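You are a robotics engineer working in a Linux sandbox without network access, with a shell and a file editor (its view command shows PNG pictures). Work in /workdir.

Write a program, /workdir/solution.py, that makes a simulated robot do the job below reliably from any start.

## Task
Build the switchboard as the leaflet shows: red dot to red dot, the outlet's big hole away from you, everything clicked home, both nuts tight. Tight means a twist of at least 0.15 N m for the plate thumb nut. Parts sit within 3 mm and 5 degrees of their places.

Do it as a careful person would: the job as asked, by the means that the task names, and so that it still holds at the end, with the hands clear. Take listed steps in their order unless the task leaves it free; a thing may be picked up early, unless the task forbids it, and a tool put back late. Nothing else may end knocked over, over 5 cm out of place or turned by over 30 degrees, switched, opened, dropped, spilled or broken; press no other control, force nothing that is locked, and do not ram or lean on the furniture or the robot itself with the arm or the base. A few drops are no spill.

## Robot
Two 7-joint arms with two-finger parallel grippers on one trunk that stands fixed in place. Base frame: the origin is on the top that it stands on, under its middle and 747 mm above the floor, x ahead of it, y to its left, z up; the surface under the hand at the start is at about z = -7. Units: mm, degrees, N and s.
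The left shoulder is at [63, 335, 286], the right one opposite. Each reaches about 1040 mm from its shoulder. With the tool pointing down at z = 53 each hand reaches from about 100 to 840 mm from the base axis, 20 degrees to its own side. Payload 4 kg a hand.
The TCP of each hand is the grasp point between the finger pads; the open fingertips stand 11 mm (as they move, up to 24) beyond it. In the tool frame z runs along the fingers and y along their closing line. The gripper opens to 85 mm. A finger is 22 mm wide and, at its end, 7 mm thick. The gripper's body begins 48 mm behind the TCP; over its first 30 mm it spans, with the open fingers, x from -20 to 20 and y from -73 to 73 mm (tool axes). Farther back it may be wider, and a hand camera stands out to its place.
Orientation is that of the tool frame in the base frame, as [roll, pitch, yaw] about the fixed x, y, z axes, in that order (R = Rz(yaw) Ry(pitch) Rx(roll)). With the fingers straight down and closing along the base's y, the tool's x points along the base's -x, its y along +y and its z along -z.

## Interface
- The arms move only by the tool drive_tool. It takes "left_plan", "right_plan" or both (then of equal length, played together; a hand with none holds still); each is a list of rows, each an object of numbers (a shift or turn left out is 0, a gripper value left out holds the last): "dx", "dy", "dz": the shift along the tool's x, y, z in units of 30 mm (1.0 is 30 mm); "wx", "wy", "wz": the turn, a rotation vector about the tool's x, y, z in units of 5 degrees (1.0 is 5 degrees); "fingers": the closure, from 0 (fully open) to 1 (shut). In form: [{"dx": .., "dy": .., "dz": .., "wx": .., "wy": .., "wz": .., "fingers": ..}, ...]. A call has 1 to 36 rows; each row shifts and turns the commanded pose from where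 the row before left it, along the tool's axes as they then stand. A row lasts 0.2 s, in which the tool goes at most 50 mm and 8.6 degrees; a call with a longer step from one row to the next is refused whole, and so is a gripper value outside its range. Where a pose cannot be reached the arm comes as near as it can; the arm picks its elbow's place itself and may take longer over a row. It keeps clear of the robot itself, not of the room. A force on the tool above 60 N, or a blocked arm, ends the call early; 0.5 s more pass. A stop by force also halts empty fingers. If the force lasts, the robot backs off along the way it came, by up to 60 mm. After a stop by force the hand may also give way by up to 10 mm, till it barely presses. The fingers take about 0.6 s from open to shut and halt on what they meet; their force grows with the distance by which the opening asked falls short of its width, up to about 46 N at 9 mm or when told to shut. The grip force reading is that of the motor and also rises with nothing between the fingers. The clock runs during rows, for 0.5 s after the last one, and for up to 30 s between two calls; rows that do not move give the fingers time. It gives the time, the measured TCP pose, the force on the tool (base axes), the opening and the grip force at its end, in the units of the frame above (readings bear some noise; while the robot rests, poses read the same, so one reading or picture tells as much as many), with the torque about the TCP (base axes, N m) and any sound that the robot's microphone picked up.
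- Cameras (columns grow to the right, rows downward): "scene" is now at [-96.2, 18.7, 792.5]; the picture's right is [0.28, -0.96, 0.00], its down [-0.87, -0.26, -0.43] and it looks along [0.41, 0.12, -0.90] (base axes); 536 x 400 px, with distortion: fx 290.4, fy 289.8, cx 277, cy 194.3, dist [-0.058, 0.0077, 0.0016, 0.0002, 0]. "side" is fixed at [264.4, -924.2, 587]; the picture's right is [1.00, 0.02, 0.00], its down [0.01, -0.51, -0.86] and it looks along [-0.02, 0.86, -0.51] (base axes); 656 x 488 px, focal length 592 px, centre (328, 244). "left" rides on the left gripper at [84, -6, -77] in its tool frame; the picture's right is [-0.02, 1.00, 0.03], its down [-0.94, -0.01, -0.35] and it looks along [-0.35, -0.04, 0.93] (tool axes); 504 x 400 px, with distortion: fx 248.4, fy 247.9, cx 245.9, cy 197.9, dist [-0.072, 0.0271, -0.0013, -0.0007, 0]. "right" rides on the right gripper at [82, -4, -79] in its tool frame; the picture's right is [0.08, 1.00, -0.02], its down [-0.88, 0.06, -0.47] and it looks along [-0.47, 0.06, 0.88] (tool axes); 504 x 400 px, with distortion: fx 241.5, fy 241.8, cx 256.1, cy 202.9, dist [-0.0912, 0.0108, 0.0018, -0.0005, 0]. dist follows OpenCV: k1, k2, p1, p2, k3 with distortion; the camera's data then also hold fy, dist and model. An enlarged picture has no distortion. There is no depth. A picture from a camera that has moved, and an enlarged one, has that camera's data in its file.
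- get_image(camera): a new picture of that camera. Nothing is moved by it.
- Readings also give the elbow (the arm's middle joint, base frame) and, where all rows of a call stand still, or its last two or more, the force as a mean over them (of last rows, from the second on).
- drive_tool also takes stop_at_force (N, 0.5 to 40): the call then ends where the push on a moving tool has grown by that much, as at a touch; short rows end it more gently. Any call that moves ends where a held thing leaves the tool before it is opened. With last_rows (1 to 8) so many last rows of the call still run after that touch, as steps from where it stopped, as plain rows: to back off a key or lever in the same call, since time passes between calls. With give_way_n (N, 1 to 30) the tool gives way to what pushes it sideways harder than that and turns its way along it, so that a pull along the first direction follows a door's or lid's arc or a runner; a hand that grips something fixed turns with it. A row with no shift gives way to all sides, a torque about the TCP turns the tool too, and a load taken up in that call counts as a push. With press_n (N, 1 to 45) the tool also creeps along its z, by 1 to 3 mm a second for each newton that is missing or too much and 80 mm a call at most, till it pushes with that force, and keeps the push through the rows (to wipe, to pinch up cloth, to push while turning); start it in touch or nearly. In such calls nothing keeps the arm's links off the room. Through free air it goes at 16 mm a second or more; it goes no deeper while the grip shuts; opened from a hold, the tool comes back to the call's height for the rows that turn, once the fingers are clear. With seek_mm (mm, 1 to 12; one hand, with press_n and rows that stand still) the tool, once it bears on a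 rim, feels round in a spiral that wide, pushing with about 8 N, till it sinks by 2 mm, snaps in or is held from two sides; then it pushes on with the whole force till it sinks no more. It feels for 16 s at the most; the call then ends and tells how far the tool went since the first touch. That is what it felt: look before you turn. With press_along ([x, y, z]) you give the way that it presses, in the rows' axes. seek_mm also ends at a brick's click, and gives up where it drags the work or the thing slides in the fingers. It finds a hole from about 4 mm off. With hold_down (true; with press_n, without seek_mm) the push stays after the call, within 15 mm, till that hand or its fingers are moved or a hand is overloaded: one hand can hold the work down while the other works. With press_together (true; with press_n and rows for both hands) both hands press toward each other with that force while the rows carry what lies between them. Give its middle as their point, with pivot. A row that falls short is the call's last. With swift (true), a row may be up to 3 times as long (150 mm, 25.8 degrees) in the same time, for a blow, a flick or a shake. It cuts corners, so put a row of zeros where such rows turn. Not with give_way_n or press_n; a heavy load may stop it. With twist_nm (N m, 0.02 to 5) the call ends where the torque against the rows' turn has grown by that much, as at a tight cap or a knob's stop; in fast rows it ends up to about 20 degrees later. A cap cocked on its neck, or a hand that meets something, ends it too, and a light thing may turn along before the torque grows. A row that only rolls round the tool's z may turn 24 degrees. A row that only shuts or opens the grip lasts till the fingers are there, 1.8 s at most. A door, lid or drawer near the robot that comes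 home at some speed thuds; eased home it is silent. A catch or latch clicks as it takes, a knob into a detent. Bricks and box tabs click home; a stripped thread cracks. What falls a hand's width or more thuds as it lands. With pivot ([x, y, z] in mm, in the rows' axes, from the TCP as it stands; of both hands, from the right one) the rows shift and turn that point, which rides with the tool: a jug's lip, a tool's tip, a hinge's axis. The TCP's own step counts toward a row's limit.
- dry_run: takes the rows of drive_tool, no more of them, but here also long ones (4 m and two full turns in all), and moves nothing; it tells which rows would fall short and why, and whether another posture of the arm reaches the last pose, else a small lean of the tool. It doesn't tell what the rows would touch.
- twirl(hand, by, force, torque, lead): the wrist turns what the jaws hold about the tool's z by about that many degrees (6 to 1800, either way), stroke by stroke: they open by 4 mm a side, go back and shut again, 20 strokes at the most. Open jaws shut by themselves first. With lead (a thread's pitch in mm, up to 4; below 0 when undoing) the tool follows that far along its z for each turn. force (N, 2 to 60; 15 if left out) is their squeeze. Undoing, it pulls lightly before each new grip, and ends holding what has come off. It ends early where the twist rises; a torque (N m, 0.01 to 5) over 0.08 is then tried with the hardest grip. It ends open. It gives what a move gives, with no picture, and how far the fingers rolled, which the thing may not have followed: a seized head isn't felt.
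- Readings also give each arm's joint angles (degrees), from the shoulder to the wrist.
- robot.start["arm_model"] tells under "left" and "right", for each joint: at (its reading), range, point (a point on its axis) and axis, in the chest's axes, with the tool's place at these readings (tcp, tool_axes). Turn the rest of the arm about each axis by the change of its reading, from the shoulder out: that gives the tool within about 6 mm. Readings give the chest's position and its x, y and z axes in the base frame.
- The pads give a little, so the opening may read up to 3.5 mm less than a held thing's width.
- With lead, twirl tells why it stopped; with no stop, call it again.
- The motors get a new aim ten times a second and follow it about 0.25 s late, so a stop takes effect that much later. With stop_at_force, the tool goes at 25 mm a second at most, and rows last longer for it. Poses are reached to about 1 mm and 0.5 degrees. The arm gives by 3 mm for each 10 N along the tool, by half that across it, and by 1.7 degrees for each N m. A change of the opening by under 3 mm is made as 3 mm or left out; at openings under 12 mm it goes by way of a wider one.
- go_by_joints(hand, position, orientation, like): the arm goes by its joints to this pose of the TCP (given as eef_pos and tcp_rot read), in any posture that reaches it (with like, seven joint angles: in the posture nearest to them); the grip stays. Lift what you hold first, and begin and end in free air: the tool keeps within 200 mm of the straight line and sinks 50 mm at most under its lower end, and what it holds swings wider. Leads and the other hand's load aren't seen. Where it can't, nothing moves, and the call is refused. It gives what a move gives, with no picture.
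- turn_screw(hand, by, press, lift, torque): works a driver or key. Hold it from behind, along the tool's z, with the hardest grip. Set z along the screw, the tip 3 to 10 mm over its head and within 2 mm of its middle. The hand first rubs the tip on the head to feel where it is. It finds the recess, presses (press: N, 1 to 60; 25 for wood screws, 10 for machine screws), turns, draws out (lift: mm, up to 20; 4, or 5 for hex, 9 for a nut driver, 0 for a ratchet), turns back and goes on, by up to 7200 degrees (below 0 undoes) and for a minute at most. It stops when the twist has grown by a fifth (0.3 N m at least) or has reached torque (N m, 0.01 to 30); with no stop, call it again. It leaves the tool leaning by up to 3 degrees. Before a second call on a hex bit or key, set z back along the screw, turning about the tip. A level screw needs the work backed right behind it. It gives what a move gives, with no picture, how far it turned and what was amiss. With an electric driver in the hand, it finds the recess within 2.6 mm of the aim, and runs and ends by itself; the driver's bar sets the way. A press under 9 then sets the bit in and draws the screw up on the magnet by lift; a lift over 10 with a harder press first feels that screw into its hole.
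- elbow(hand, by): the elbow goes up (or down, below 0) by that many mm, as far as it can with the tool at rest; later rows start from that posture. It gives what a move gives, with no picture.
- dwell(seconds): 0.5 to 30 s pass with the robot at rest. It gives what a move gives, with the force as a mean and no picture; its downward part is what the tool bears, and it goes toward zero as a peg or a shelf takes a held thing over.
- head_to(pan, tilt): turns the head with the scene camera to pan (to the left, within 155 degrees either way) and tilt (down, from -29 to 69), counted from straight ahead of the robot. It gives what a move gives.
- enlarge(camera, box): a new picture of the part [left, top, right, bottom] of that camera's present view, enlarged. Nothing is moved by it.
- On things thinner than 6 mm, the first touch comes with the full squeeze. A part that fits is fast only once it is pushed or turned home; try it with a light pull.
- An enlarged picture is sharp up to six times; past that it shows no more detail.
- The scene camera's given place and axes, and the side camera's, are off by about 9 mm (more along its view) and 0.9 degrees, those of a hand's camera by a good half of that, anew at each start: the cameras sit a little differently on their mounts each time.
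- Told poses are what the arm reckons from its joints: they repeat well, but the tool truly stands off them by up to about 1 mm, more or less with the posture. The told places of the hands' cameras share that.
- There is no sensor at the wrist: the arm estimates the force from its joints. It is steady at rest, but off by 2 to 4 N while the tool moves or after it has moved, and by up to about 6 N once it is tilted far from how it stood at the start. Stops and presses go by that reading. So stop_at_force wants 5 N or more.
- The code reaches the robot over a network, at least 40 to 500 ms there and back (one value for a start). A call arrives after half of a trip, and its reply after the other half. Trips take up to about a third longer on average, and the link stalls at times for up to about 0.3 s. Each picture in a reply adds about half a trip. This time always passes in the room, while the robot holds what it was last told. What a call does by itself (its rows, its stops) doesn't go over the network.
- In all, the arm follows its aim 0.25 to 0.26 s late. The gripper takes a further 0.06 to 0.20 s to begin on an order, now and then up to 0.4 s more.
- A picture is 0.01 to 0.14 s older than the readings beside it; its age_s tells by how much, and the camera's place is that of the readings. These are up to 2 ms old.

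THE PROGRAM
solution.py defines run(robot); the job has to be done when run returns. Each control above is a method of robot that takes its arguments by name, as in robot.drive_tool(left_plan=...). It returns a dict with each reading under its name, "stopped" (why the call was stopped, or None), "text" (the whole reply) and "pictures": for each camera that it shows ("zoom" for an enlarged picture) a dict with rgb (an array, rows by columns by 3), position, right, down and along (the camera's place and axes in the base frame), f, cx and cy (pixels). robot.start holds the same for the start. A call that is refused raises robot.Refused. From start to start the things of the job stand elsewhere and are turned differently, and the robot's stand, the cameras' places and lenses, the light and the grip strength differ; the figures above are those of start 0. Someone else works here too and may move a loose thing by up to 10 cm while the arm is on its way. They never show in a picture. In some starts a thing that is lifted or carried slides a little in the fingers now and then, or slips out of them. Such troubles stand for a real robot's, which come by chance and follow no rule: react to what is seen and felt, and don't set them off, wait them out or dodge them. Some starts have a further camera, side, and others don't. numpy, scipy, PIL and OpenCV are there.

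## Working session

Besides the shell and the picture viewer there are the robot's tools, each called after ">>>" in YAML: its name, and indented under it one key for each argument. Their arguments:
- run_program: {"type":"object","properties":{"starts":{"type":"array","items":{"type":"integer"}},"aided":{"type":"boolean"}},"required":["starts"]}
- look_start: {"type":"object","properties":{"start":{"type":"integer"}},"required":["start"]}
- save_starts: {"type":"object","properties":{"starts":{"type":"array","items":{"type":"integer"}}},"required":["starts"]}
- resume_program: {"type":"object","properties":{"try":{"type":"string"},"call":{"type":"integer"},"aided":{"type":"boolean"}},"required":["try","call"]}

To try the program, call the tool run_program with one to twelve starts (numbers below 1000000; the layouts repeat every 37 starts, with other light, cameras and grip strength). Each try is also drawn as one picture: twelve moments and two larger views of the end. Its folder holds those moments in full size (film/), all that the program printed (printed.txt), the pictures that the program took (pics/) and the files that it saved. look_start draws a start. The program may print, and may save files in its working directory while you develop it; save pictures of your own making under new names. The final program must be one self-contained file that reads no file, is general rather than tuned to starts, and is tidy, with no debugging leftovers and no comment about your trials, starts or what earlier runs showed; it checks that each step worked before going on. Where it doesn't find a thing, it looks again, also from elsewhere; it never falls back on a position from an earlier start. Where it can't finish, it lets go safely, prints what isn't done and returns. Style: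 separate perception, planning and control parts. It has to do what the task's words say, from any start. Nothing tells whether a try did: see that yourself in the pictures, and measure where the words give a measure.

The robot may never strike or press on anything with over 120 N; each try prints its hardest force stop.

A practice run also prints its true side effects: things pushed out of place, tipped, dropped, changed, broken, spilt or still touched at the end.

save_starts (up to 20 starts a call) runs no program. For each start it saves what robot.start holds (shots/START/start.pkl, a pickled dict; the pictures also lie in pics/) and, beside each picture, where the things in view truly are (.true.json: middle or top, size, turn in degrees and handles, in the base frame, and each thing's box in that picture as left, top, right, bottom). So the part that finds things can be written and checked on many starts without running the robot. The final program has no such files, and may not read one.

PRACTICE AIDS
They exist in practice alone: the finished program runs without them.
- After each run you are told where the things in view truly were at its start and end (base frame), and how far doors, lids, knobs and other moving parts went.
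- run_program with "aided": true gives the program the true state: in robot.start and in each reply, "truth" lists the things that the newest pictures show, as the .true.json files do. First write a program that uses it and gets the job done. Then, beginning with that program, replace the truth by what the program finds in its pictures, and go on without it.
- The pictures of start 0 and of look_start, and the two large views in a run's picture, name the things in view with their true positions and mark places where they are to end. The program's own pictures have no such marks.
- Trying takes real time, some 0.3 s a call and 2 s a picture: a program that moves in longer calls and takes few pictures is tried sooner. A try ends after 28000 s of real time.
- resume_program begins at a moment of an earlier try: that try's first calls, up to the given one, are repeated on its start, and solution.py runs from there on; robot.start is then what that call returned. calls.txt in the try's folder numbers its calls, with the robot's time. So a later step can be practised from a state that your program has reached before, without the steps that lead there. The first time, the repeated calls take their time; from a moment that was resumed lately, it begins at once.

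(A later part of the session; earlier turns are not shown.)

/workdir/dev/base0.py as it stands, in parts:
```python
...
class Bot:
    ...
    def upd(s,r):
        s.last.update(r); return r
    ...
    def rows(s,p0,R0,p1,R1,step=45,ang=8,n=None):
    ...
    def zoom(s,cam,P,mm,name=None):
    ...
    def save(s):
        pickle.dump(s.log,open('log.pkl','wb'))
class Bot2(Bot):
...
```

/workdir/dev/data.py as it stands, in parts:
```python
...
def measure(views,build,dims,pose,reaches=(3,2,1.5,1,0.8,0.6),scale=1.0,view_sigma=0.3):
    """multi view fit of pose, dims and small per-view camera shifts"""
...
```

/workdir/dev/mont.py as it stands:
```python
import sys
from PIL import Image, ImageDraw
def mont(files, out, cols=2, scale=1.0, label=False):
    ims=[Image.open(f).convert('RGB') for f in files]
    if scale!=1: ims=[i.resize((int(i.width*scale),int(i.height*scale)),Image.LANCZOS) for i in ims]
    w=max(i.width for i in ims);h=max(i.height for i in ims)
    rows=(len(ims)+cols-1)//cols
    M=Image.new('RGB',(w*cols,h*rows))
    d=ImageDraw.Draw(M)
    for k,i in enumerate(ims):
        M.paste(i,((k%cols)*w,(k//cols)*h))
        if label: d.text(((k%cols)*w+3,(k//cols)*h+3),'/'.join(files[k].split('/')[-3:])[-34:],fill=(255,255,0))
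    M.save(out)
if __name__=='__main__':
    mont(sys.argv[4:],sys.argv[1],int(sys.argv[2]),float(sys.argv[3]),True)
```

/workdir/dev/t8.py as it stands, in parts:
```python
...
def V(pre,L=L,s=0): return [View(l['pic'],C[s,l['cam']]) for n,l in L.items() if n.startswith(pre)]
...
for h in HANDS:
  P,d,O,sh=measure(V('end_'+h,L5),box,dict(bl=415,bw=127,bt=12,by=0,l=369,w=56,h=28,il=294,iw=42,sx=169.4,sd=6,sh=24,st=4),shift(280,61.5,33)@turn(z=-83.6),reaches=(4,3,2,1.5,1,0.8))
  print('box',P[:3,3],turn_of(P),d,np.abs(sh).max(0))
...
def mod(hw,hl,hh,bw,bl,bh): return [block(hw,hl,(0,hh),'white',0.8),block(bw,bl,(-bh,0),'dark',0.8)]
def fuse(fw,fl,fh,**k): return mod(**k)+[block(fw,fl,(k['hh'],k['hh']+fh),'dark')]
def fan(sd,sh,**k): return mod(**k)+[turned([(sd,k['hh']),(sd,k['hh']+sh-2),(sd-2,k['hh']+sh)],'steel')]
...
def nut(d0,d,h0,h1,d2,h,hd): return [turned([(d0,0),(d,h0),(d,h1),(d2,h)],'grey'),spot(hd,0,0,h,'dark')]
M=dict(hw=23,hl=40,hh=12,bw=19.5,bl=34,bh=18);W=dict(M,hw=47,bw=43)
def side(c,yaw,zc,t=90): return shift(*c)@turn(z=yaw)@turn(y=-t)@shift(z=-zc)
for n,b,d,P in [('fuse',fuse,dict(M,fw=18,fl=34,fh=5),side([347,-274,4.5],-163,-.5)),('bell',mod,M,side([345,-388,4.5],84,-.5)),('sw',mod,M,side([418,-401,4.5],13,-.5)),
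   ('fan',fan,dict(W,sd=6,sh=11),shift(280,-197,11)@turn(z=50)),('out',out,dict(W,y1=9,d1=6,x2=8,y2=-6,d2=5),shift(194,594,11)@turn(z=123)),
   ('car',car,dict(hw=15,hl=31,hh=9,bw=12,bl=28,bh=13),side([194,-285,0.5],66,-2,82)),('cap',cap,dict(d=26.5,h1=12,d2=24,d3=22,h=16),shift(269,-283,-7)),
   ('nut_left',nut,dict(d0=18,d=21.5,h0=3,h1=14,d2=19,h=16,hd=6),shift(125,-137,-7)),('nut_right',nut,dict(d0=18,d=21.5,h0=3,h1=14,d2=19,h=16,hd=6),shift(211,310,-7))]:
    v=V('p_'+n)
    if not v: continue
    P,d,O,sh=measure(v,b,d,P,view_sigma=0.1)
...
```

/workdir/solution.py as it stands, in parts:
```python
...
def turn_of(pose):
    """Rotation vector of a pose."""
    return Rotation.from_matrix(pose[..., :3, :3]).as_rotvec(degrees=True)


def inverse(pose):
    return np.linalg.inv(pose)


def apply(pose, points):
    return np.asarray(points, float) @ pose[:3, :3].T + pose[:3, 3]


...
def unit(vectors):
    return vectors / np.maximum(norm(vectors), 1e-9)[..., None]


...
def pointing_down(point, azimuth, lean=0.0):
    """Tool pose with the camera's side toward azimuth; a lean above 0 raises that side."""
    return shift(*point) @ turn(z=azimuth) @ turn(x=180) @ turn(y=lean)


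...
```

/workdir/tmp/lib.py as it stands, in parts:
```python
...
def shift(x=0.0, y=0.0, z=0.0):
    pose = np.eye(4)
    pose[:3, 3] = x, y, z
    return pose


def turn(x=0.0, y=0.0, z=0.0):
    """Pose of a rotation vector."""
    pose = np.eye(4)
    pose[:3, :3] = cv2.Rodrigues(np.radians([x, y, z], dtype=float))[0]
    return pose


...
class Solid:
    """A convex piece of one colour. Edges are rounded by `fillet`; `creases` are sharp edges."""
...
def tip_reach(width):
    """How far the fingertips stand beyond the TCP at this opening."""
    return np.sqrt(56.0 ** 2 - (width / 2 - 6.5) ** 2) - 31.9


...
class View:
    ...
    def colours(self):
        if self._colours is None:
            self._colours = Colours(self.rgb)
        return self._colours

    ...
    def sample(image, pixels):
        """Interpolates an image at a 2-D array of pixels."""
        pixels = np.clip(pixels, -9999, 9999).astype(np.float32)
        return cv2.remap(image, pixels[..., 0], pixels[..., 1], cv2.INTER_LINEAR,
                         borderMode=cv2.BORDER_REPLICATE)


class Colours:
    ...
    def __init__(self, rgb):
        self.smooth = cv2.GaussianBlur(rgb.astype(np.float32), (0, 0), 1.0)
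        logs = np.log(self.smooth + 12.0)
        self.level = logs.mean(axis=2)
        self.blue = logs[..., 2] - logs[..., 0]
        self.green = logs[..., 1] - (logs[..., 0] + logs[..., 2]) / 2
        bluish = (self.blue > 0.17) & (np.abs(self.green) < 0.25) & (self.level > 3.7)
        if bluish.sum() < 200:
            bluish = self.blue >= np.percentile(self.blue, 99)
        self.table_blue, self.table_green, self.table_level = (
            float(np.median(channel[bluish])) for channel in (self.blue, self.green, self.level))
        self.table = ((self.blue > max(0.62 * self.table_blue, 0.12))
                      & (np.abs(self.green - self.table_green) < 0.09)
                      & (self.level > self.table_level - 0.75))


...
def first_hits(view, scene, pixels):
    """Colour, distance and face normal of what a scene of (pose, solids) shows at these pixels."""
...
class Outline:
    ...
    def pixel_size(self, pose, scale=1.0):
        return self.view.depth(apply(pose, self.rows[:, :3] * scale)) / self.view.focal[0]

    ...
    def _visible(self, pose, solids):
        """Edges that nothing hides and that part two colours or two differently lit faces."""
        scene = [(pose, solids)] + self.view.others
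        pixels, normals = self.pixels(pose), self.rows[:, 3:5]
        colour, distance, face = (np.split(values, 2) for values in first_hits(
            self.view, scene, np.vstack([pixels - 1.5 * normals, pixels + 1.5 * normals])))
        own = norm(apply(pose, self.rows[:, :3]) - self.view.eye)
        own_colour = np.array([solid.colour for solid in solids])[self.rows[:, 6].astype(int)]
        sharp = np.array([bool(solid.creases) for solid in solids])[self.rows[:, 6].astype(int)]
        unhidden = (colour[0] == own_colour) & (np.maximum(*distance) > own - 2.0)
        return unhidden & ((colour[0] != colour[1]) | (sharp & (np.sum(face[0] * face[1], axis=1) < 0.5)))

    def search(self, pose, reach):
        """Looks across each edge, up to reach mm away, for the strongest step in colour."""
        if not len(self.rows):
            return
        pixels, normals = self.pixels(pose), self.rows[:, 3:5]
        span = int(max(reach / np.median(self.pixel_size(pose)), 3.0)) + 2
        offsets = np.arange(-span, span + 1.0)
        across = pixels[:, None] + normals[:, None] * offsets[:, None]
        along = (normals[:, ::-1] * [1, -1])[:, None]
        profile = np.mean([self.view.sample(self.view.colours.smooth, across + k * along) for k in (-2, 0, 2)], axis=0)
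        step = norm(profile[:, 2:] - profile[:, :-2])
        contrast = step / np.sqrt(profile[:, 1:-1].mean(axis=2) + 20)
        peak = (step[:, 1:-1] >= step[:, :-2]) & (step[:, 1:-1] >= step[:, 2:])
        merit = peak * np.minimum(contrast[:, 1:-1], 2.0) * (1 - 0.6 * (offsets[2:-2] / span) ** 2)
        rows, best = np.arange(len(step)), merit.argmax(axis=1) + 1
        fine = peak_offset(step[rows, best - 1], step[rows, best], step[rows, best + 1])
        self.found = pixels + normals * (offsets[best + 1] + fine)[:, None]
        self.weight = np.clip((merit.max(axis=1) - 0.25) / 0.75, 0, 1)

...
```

View /workdir/tmp/m.png

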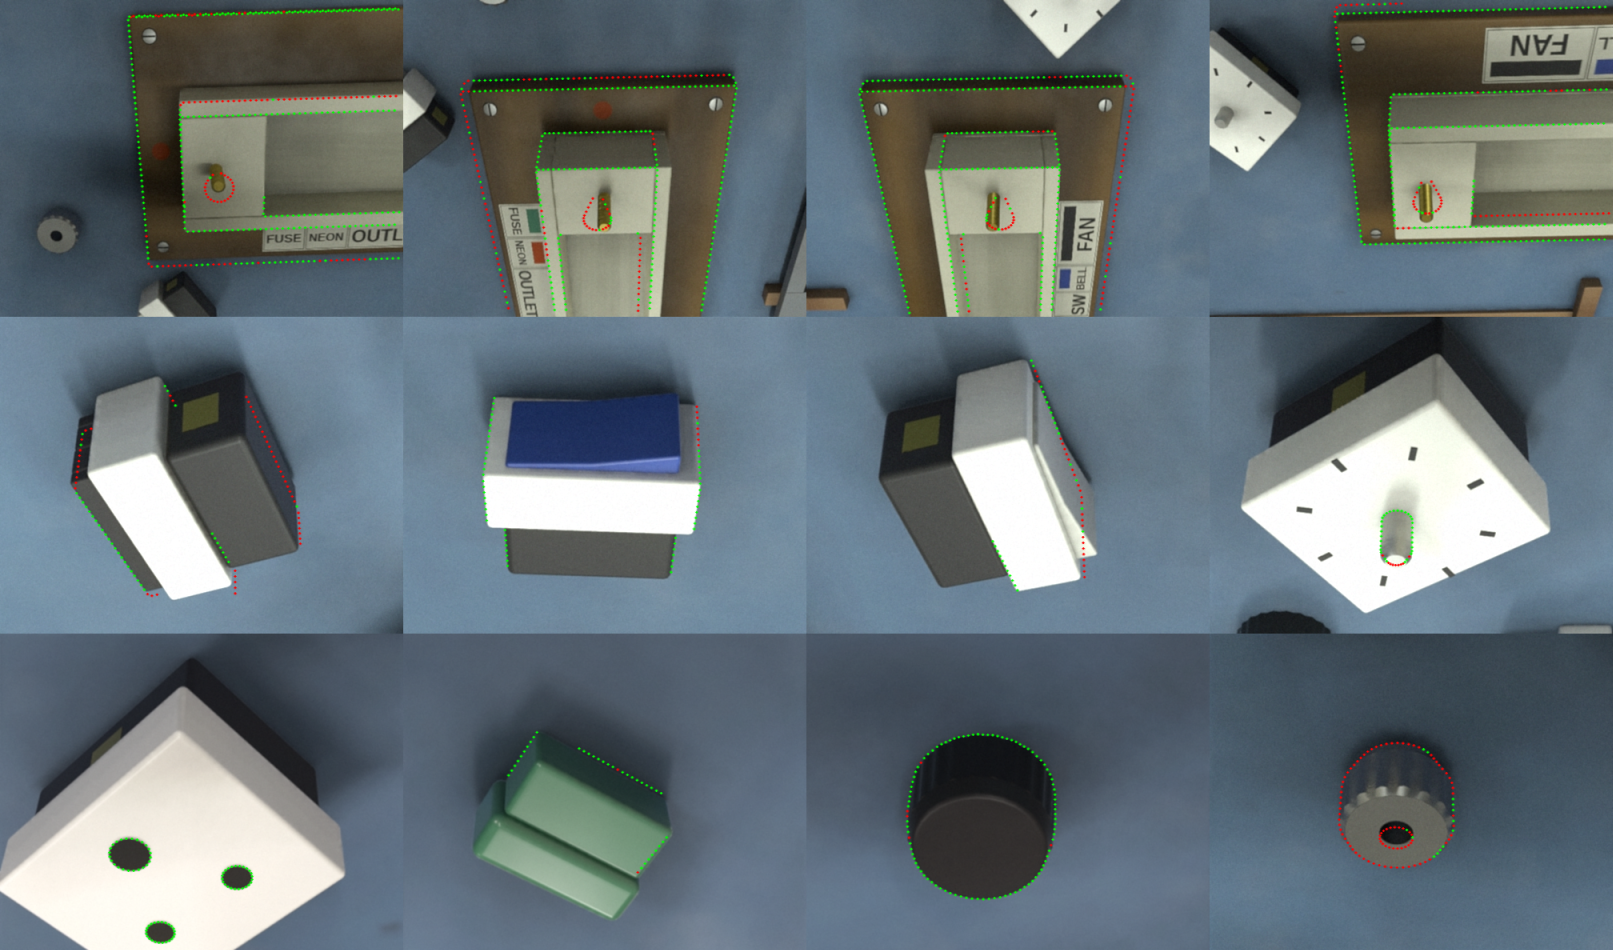

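```bash
cd /workdir && export OMP_NUM_THREADS=1 OPENBLAS_NUM_THREADS=1 && python3 - << 'EOF'
p='/workdir/src/e_fit.py';s=open(p).read()
s=s.replace("""        colour, distance, face = (np.split(values, 2) for values in first_hits(
            self.view, scene, np.vstack([pixels - 1.5 * normals, pixels + 1.5 * normals])))""","""        beyond = 1.5 + 0.45 * self.rows[:, 5:6] / self.pixel_size(pose)[:, None]
        colour, distance, face = (np.split(values, 2) for values in first_hits(
            self.view, scene, np.vstack([pixels - 1.5 * normals, pixels + beyond * normals])))""")
s=s.replace("(np.maximum(*distance) > own - 2.0)","(np.maximum(*distance) > own - 2.5)")
s=s.replace("self.view.sample(self.view.colours.smooth, across + k * along) for k in (-2, 0, 2)]","self.view.sample(self.view.colours.opponent, across + k * along) for k in (-3, -1, 1, 3)]")
s=s.replace("np.sqrt(profile[:, 1:-1].mean(axis=2) + 20)","np.sqrt(profile[:, 1:-1, 0] + 20)")
s=s.replace("np.clip((merit.max(axis=1) - 0.25) / 0.75, 0, 1)","np.clip((merit.max(axis=1) - 0.2) / 0.6, 0, 1)").replace("np.minimum(contrast[:, 1:-1], 2.0)","np.minimum(contrast[:, 1:-1], 1.5)")
open(p,'w').write(s)
p='/workdir/src/c_view.py';s=open(p).read()
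s=s.replace("        logs = np.log(self.smooth + 12.0)\n","        self.opponent = cv2.transform(self.smooth, np.array([[1 / 3, 1 / 3, 1 / 3], [-1.2, 0, 1.2], [-0.6, 1.2, -0.6]]))\n        logs = np.log(self.smooth + 12.0)\n")
open(p,'w').write(s)
p='/workdir/dev/t8.py';s=open(p).read()
s=s.replace("dict(bl=415,bw=127,bt=12,by=0,l=369,w=56,h=28,il=294,iw=42,sx=169.4,sd=6,sh=24,st=4),shift(280,61.5,33)@turn(z=-83.6),reaches=(4,3,2,1.5,1,0.8)","dict(bl=413.5,bw=125,bt=12,by=0,l=369,w=60.5,h=32,il=294.7,iw=47,sx=169.4,sd=6,sh=27,st=4),shift(282.5,61.8,37.3)@turn(z=-83.65),reaches=(2,1.5,1,0.8)")
s=s.replace("M=dict(hw=23,hl=40,hh=12,bw=19.5,bl=34,bh=18)","M=dict(hw=23,hl=40.3,hh=14,bw=19.5,bl=34.2,bh=16)").replace(",-.5))",",1.5))").replace("-197,11)","-197,9)").replace("594,11)","594,9)")
s=s.replace("def fuse(","def sw(rw,rl,r1,r2,**k): return mod(**k)+[Solid([(x,y,z) for x in(-rw/2,rw/2) for y,z in ((-rl/2,k['hh']),(rl/2,k['hh']),(SG*rl/2,k['hh']+r1),(-SG*rl/2,k['hh']+r2))],COL)]\ndef fuse(")
s=s.replace("('bell',mod,M,","('bell',sw,dict(M,rw=17,rl=32,r1=4.5,r2=1),").replace("('sw',mod,M,","('sw',sw,dict(M,rw=17,rl=32,r1=4.5,r2=1),").replace("    v=V('p_'+n)\n","    v=V('p_'+n);SG=1;COL='blue' if n=='bell' else 'white'\n")
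s=s.replace("dict(W,y1=9,d1=6,x2=8,y2=-6,d2=5)","dict(W,y1=9,d1=7,x2=9.6,y2=-7,d2=5.2)")
open(p,'w').write(s)
EOF
cat src/[a-z]_*.py > tmp/lib.py; time python3 dev/t8.py
```

```text
box [282.49  61.88  39.47] [ -0.06   0.05 -83.66] {'bl': 413.23, 'bw': 124.82, 'bt': 11.31, 'by': 0.07, 'l': 368.98, 'w': 60.44, 'h': 34.82, 'il': 294.57, 'iw': 46.85, 'sx': 169.47, 'sd': 5.65, 'sh': 23.43, 'st': 4.0} [0.16 0.16 0.24]
box [282.59  61.77  37.98] [ -0.13   0.08 -83.66] {'bl': 413.24, 'bw': 124.95, 'bt': 11.01, 'by': 0.12, 'l': 369.17, 'w': 60.46, 'h': 34.39, 'il': 294.49, 'iw': 47.01, 'sx': 169.43, 'sd': 5.41, 'sh': 26.76, 'st': 6.08} [0.5  0.4  0.39]
fuse 3 [ 344.92 -274.07    3.76] [0.96 0.3  0.  ] {'hw': 22.91, 'hl': 40.56, 'hh': 14.22, 'bw': 19.2, 'bl': 33.96, 'bh': 15.95, 'fw': 18.7, 'fl': 34.92, 'fh': 4.92} [0.23 0.22 0.06]
bell 3 [ 345.16 -386.65    3.59] [-0.11 -0.99  0.  ] {'hw': 22.78, 'hl': 40.52, 'hh': 14.42, 'bw': 19.39, 'bl': 33.44, 'bh': 15.76, 'rw': 17.67, 'rl': 32.37, 'r1': 3.36, 'r2': 0.24} [0.16 0.12 0.03]
sw 3 [ 419.52 -400.38    3.57] [-0.98 -0.22 -0.  ] {'hw': 22.96, 'hl': 40.52, 'hh': 14.15, 'bw': 18.99, 'bl': 34.18, 'bh': 15.95, 'rw': 17.49, 'rl': 32.46, 'r1': 4.41, 'r2': 0.98} [0.1  0.08 0.05]
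fan 2 [ 279.43 -196.86    8.07] [0. 0. 1.] {'hw': 46.83, 'hl': 40.47, 'hh': 14.24, 'bw': 43.19, 'bl': 33.73, 'bh': 16.0, 'sd': 6.1, 'sh': 10.47} [0.16 0.21 0.09]
out 3 [194.63 593.83   8.97] [0. 0. 1.] {'hw': 46.38, 'hl': 40.07, 'hh': 14.82, 'bw': 42.92, 'bl': 33.83, 'bh': 15.6, 'y1': 9.1, 'd1': 7.01, 'x2': 9.59, 'y2': -7.04, 'd2': 5.19} [0.06 0.14 0.05]
car 4 [ 192.83 -285.79    0.1 ] [-0.41 -0.9   0.13] {'hw': 16.12, 'hl': 29.67, 'hh': 9.86, 'bw': 10.53, 'bl': 29.07, 'bh': 11.73} [0.04 0.02 0.02]
cap 5 [ 268.69 -282.76   -6.87] [-0.01  0.    1.  ] {'d': 27.25, 'h1': 9.08, 'd2': 24.41, 'd3': 22.0, 'h': 16.8} [0.07 0.1  0.08]
nut_right 2 [211.92 309.87  -7.9 ] [ 0.02 -0.    1.  ] {'d0': 18.0, 'd': 21.67, 'h0': 3.67, 'h1': 13.46, 'd2': 20.49, 'h': 15.87, 'hd': 6.56} [0.03 0.03 0.03]
real	0m14.277s
user	0m13.942s
sys	0m0.184s
```

View /workdir/tmp/m.png

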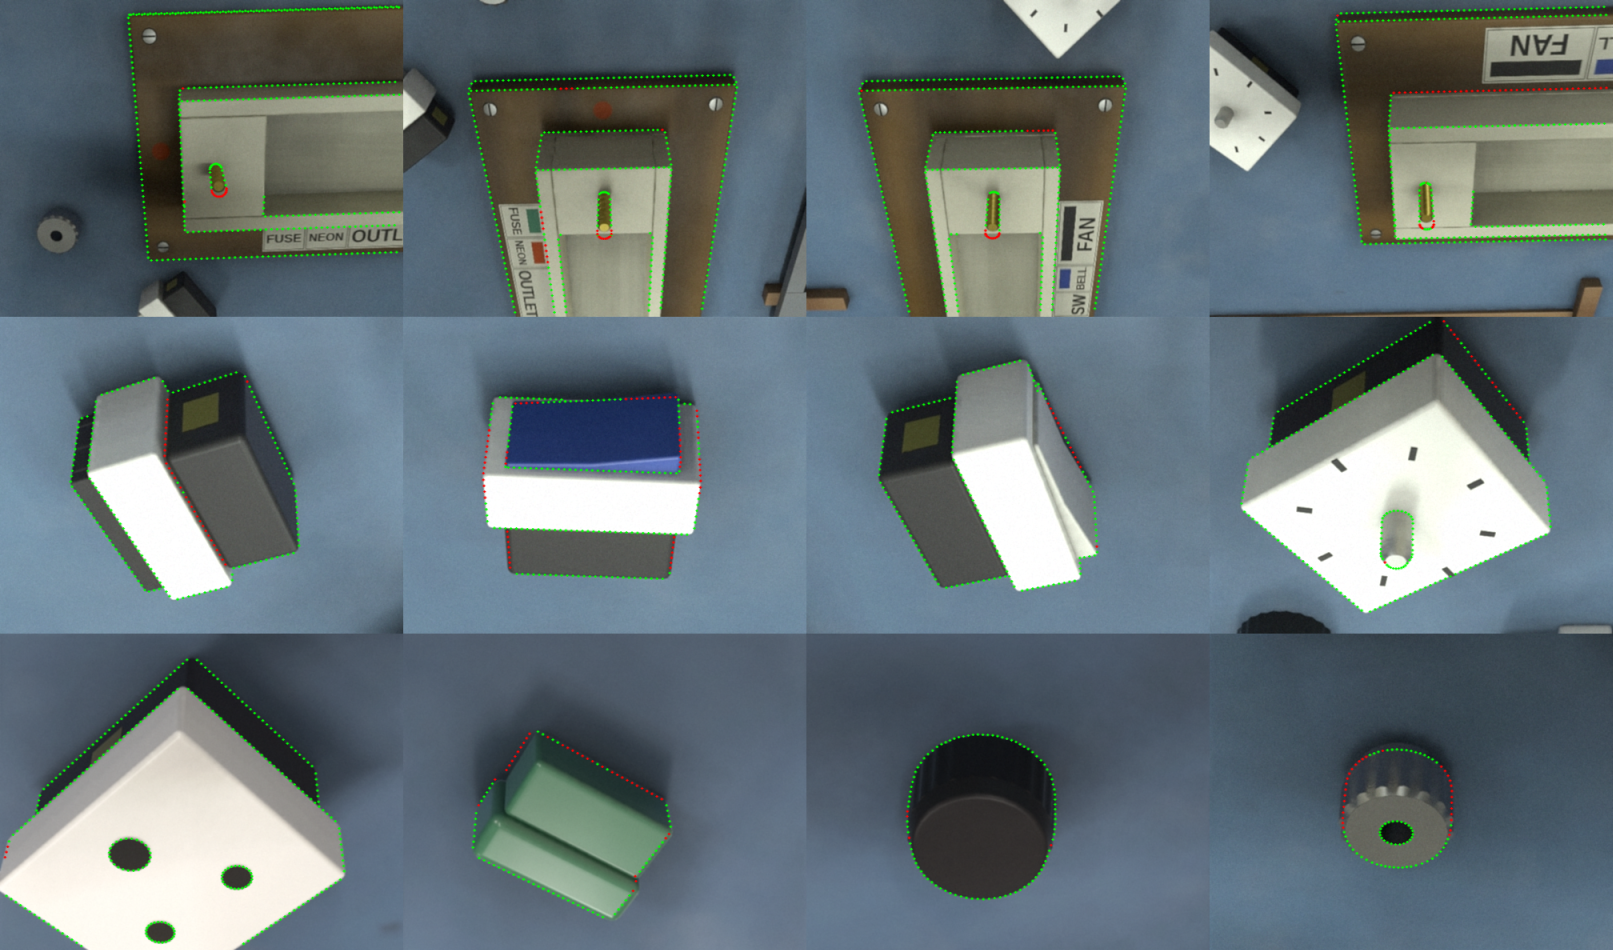

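```bash
cd /workdir
cat dev/base0.py > tmp/b.py; cat > dev/exp.py << 'EOF'
class H:
    def __init__(s,b,h): s.b=b;s.h=h;s.aim=b.T(h)
    @property
    def pose(s): return s.b.T(s.h)
    def show(s,tag,T=None):
        l=s.b.last;h=s.h;E=s.pose;T=s.aim if T is None else T
        ex=[x for x in l['text'].split('\n') if not x.startswith(('left_','right_','chest','head','time','left j','right j'))]
        print(tag,l['time'],E[:3,3],'err',(E[:3,3]-T[:3,3]).round(1),turn_of(E@inverse(T)).round(1),'F',l[h+'_ft_force'],'Mz',l[h+'_moment'][2],'w',l[h+'_width'],l[h+'_finger_force'],[e[:150] for e in ex])
    def call(s,rows,**kw): return s.b.upd(s.b.r.drive_tool(**{s.h+'_plan':rows},**kw))
    def mv(s,*Ts,step=45,ang=8,settle=1,**kw):
        rows=[];A=s.aim
        for T in Ts: rows+=s.b.rows(A[:3,3],A[:3,:3],T[:3,3],T[:3,:3],step,ang);A=T
        rows+=[dict(dx=0.)]*settle
        for i in range(0,len(rows),36):
            r=s.call(rows[i:i+36],**kw)
            if r['stopped']:
                d=unit(T[:3,3]-s.aim[:3,3]);s.aim=shift(*(d*(d@(s.pose[:3,3]-T[:3,3]))))@T;return r
        s.aim=T;return r
    def go(s,T):
        assert s.b.go(s.h,T); s.aim=T
    def grip(s,w): s.b.grip(s.h,1-w/85)
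    def press(s,n,rows=6,**kw):
        s.call([dict(dx=0.)]*rows,press_n=n,**kw);s.aim=s.pose
    def pic(s,name,mm=90): s.b.zoom(s.h,apply(s.pose,[0,0,30]),mm,name)
up=lambda z:shift(z=z)
BOX=shift(282.55,61.8,39.1)@turn(z=-83.66)
def grasp(P,z,w,az=0,lean=0,x=0):
    return P@pointing_down([x,0,z],az,lean)@shift(z=-tip_reach(w))
EOF
cat src/[a-z]_*.py dev/base0.py dev/exp.py - > solution.py << 'EOF'
def run(robot):
    sys.stdout=open('out.txt','w',buffering=1);np.set_printoptions(suppress=True)
    b=Bot2(robot);L=H(b,'left');R=H(b,'right')
    R.go(pointing_down([400,-450,200],90))
    rng=np.random.default_rng(0)
    for k in range(4):
        T=pointing_down([400,-450,120]+rng.uniform(-50,50,3),90+rng.uniform(-30,30))
        R.mv(up(20)@T);R.mv(T,step=[20,5,2,1][k]);R.show('land',T);C=T
        for j in range(2):
            C=T@inverse(R.pose)@C
            R.mv(up(6)@C,C,step=[20,5,2,1][k]);R.show('  corr',T)
        R.mv(shift(0.5,0,0)@C);R.show('  +.5x',T)
        R.mv(shift(0.5,0,-10)@C,step=2,stop_at_force=6);R.show('  down10',T)
    G=shift(397.76,290.87,3.0)@turn(z=-83.64)
    T=grasp(G,1,56);L.go(up(120)@T);L.grip(75);L.mv(T,step=20);L.grip(0);L.show('grid gripped')
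    T2=grasp(BOX,1,56);L.mv(up(80)@T,up(45)@T2,step=20);L.mv(up(27)@T2,step=5);L.show('above')
    for e in(-1,1): b.zoom('scene',apply(BOX,[e*169,0,20]),140,f'a{e}')
    L.mv(up(-3)@T2,step=2,stop_at_force=6);L.show('down',T2)
    L.press(15);L.show('press',T2);L.grip(75);L.show('open');L.mv(up(100)@T2);L.pic('grid',250)
    L.go(pointing_down([350,560,300],-90))
    F=shift(279.6,-196.9,8.8)@turn(z=50)
    T=grasp(F,3,40);R.go(up(100)@T);R.grip(60);R.mv(T,step=20);R.grip(0);R.show('fan gripped');R.pic('fan0')
    T2=grasp(BOX@shift(5*23.71,0,8),3,40,180);R.mv(up(80)@T,step=20);R.pic('fan1');R.mv(up(45)@T2,step=20);R.mv(up(20)@T2,step=3);R.show('above',T2);R.pic('fan2')
    for dx,dy in ((0,1.2),(0,-1.2),(1.2,0),(-1.2,0),(0,2),(0,0)):
        R.mv(shift(dx,dy,25)@T2,step=5);R.mv(shift(dx,dy,8)@T2,step=2,stop_at_force=5);R.show(f'probe {dx} {dy}',T2);R.mv(shift(dx,dy,25)@T2,step=5)
    R.mv(up(-3)@T2,step=2,stop_at_force=5);R.show('in',T2);R.pic('fan3')
    for f in (8,14,20,28,36):
        R.press(f);R.show(f'press {f}',T2)
    R.pic('fan4');R.mv(up(4)@R.aim,step=1,stop_at_force=5);R.show('pull',T2)
    R.grip(60);R.mv(up(50)@T2);R.pic('fan5',120)
    b.save()
EOF
```

```text
(no output)
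```

>>> run_program:
  starts: [0]
  aided: true

```text
start 0: the program ran to its end; ended at 159 s after 79 calls; force stops 0; side effects: none; picture: runs/007_start0/film.png
truly, at the start (base frame, mm): module grid middle [398.0, 291.0, 7.0], turned -84.0 degrees; face plate middle [507.0, -232.0, 3.0], turned -86.0 degrees; fuse module middle [347.0, -274.0, 5.0], turned -163.0 degrees; indicator module middle [8.0, 158.0, 5.0], turned 34.0 degrees; outlet module middle [194.0, 594.0, 8.0], turned 123.0 degrees; switch module middle [258.0, 395.0, 5.0], turned 170.0 degrees; switch module middle [295.0, 465.0, 5.0], turned 169.0 degrees; switch module middle [164.0, 242.0, 5.0], turned -48.0 degrees; switch module middle [121.0, 524.0, 5.0], turned 70.0 degrees; switch module middle [418.0, -401.0, 5.0], turned 13.0 degrees; bell push module middle [345.0, -388.0, 5.0], turned 84.0 degrees; fan regulator module middle [280.0, -197.0, 14.0], turned 50.0 degrees; fuse carrier middle [194.0, -285.0, 0.0], turned 66.0 degrees; regulator cap middle [269.0, -283.0, 1.0], turned 23.0 degrees; plate thumb nut middle [211.0, 310.0, 1.0], turned 32.0 degrees; plate thumb nut middle [125.0, -137.0, 1.0], turned -67.0 degrees
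truly, at the end (base frame, mm): module grid middle [283.0, 62.0, 44.0], turned -84.0 degrees; face plate middle [507.0, -232.0, 3.0], turned -86.0 degrees; fuse module middle [347.0, -274.0, 5.0], turned -163.0 degrees; indicator module middle [8.0, 158.0, 5.0], turned 34.0 degrees; outlet module middle [194.0, 594.0, 8.0], turned 123.0 degrees; switch module middle [258.0, 395.0, 5.0], turned 170.0 degrees; switch module middle [295.0, 465.0, 5.0], turned 169.0 degrees; switch module middle [164.0, 242.0, 5.0], turned -48.0 degrees; switch module middle [121.0, 524.0, 5.0], turned 70.0 degrees; switch module middle [418.0, -401.0, 5.0], turned 13.0 degrees; bell push module middle [345.0, -388.0, 5.0], turned 84.0 degrees; fan regulator module middle [296.0, -56.0, 52.0], turned 96.0 degrees; fuse carrier middle [194.0, -285.0, 0.0], turned 66.0 degrees; regulator cap middle [269.0, -283.0, 1.0], turned 23.0 degrees; plate thumb nut middle [211.0, 310.0, 1.0], turned 32.0 degrees; plate thumb nut middle [125.0, -137.0, 1.0], turned -67.0 degrees
```

```bash
cd /workdir && R=$(ls -d runs/*_start0 | tail -1); echo $R; sed 's/the force on the tool changed by as much as was asked.*//' $R/out.txt; python3 dev/mont.py tmp/m.png 4 0.75 $R/my_[af]*.png
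```

```text
runs/007_start0
land 6.5 [ 413.6 -473.3   74.2] err [-0.1 -0.3  0.1] [ 0.1  0.  -0.2] F [-2.4, 0.1, -0.5] Mz 0.04 w 85.3 0.1 []
  corr 7.8 [ 413.9 -472.8   74.1] err [0.2 0.2 0. ] [0.1 0.  0.3] F [-1.4, 0.5, 1.0] Mz 0.12 w 85.3 0.1 []
  corr 9.1 [ 413.3 -473.1   74.1] err [-0.4 -0.1  0. ] [-0.4 -0.1 -0.2] F [-1.9, 0.5, 1.5] Mz -0.09 w 85.3 0.0 []
  +.5x 10.2 [ 413.4 -473.1   74.3] err [-0.3 -0.1  0.2] [-0.4 -0.1 -0.2] F [-1.9, 0.6, 1.5] Mz -0.1 w 85.3 0.0 []
  down10 12.1 [ 414.1 -472.8   64. ] err [  0.4   0.2 -10.1] [-0.4 -0.1 -0.2] F [-1.6, 0.4, 1.0] Mz -0.07 w 85.3 0.1 []
land 15.9 [ 430.5 -408.9  131. ] err [-0.8 -0.2  0.3] [-0.1 -0.1 -0.1] F [-0.4, 1.0, 0.3] Mz 0.13 w 85.3 0.1 []
  corr 17.6 [ 431.6 -408.8  130.6] err [ 0.3 -0.1 -0.1] [-0.1 -0.1 -0.1] F [0.4, -0.7, 0.4] Mz -0.06 w 85.3 0.1 []
  corr 19.4 [ 432.1 -408.6  130. ] err [ 0.8  0.1 -0.7] [ 0.3  0.5 -0.1] F [-1.3, 0.1, 0.8] Mz 0.1 w 85.3 0.1 []
  +.5x 20.5 [ 432.1 -408.6  130.1] err [ 0.8  0.1 -0.6] [ 0.3  0.5 -0.1] F [-1.3, 0.1, 0.8] Mz 0.09 w 85.3 0.0 []
  down10 22.4 [ 432.5 -408.5  119.8] err [  1.2   0.2 -10.9] [ 0.3  0.5 -0.1] F [-0.4, -0.6, -0.3] Mz 0.04 w 85.3 0.1 []
land 27.4 [ 404.2 -406.4  151.2] err [-0.2  0.1 -0.4] [ 0.   0.  -0.1] F [-0.9, 0.6, -0.3] Mz -0.01 w 85.3 0.0 []
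  corr 29.8 [ 404.1 -406.4  151.6] err [-0.3  0.1  0. ] [ 0.   0.  -0.1] F [-0.6, -0.1, -1.7] Mz -0.09 w 85.3 0.1 []
  corr 31.9 [ 404.3 -406.3  151.6] err [-0.1  0.2  0. ] [ 0.   0.  -0.1] F [-1.4, 1.2, 1.9] Mz -0.09 w 85.3 0.1 []
  +.5x 33.0 [ 404.4 -406.4  151.9] err [0.  0.1 0.3] [-0.  -0.1 -0.1] F [-1.4, 1.2, 1.9] Mz -0.1 w 85.3 0.1 []
  down10 34.9 [ 404.9 -406.7  141.8] err [ 0.5 -0.2 -9.8] [ 0.   0.  -0.1] F [-2.1, 1.4, -1.1] Mz -0.06 w 85.3 0.0 []
land 41.3 [ 435.2 -496.4  143.1] err [-0.5  0.2  0.1] [ 0.   0.1 -0.1] F [-1.5, -0.7, 1.2] Mz 0.01 w 85.3 0.1 []
  corr 44.6 [ 436.  -496.6  142.5] err [ 0.3  0.  -0.5] [ 0.   0.1 -0.1] F [-1.4, 1.0, -0.1] Mz -0.1 w 85.3 0.1 []
  corr 48.1 [ 436.2 -496.5  142.8] err [ 0.5  0.1 -0.2] [0.  0.  0.4] F [-0.7, 0.3, -0.3] Mz 0.04 w 85.3 0.0 []
  +.5x 49.3 [ 436.3 -496.6  143. ] err [0.6 0.  0. ] [-0.1  0.   0.4] F [-0.5, 0.3, -0.3] Mz 0.04 w 85.3 0.0 []
  down10 51.2 [ 436.5 -497.1  133.1] err [ 0.8 -0.5 -9.9] [0.  0.  0.4] F [-0.5, 0.2, -1.3] Mz 0.11 w 85.3 0.1 []
grid gripped 69.5 [397.6 290.7  23.9] err [-0.2 -0.2  0.1] [ 0.  -0.   0.1] F [-0.1, 0.8, 1.5] Mz 0.07 w 56.3 45.4 []
above 75.5 [282.2  61.9  86.9] err [-0.4  0.1 -0. ] [0.1 0.  0.2] F [0.3, 0.6, -1.6] Mz 0.14 w 56.3 45.4 []
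down 80.3 [282.3  62.3  60.2] err [-0.2  0.5  0.3] [ 0.  -0.   0.2] F [0.3, 1.3, 0.8] Mz 0.16 w 56.3 45.8 ["stopped in row 16 (left hand): 
press 82.2 [283.1  61.6  59.9] err [ 0.6 -0.2 -0. ] [ 0.  -0.   0.3] F [0.3, 3.6, 10.8] Mz 0.18 w 56.3 45.5 []
open 84.2 [283.1  61.6  59.8] err [ 0.   0.  -0.1] [ 0.   0.  -0.1] F [0.6, 2.0, 0.5] Mz -0.09 w 75.7 0.1 []
fan gripped 101.7 [ 279.6 -196.8   34.6] err [0.  0.1 0.4] [0.  0.  0.1] F [-1.4, 0.0, 0.2] Mz 0.06 w 40.3 45.4 []
above 109.5 [296.  -55.8  92.1] err [ 0.4  0.2 19.6] [-0.2  0.1 -0. ] F [-2.1, 1.1, 0.7] Mz 0.12 w 40.3 45.0 []
probe 0 1.2 114.0 [295.5 -55.   80.1] err [-0.1  1.   7.6] [-0.2  0.2 -0. ] F [-1.1, -0.1, -0.7] Mz -0.05 w 40.3 45.8 []
probe 0 -1.2 119.0 [295.2 -57.1  88.4] err [-0.4 -1.1 15.9] [-0.2  0.2 -0. ] F [-1.4, 0.9, 0.3] Mz 0.02 w 40.3 45.6 ["stopped in row 7 (right hand): 
probe 1.2 0 124.1 [296.5 -56.3  80.6] err [ 0.9 -0.3  8.1] [-0.2  0.2 -0. ] F [-0.8, 1.6, -0.7] Mz 0.13 w 40.3 46.5 []
probe -1.2 0 129.2 [294.5 -56.   88.7] err [-1.1  0.  16.2] [-0.2  0.2 -0. ] F [0.2, 2.2, -0.5] Mz 0.29 w 40.3 46.0 ["stopped in row 7 (right hand): 
probe 0 2 133.7 [295.9 -53.4  88.5] err [ 0.3  2.6 16. ] [-0.2  0.1 -0. ] F [-2.9, 0.0, 0.4] Mz 0.04 w 40.3 45.2 ["stopped in row 7 (right hand): 
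probe 0 0 138.8 [295.3 -56.2  80.6] err [-0.3 -0.2  8.1] [-0.2  0.2 -0. ] F [1.3, 0.0, -1.5] Mz -0.04 w 40.3 45.2 []
in 144.0 [295.6 -56.   73.6] err [-0.   0.   1.1] [-0.2  0.1 -0. ] F [-2.3, -0.6, 1.1] Mz 0.08 w 40.3 45.8 ["stopped in row 14 (right hand): 
press 8 146.4 [295.9 -55.8  73.5] err [0.3 0.2 1. ] [-0.1  0.1 -0.1] F [-3.9, -2.1, 9.8] Mz 0.03 w 40.3 45.6 []
press 14 148.3 [296.  -55.7  73.5] err [0.4 0.3 1. ] [-0.1  0.1 -0.1] F [-4.6, -3.0, 14.7] Mz 0.02 w 40.3 45.8 []
press 20 150.2 [296.  -55.7  73.4] err [0.4 0.3 0.9] [-0.1 -0.  -0.2] F [-5.4, -3.9, 19.4] Mz 0.0 w 40.3 45.6 []
press 28 152.1 [296.  -55.7  73.3] err [0.4 0.3 0.8] [-0.1 -0.  -0.2] F [-6.8, -5.7, 29.3] Mz -0.03 w 40.3 45.8 []
press 36 154.1 [296.1 -55.3  72.5] err [ 0.5  0.7 -0. ] [-0.1 -0.  -0.1] F [-7.5, -8.0, 36.7] Mz 0.0 w 40.3 45.7 ['heard: snap']
pull 155.6 [295.9 -55.6  72.5] err [ 0.3  0.4 -0. ] [-0.1  0.1 -0. ] F [-1.8, -1.3, -1.3] Mz 0.02 w 40.3 45.7 ["stopped in row 2 (right hand): 
```

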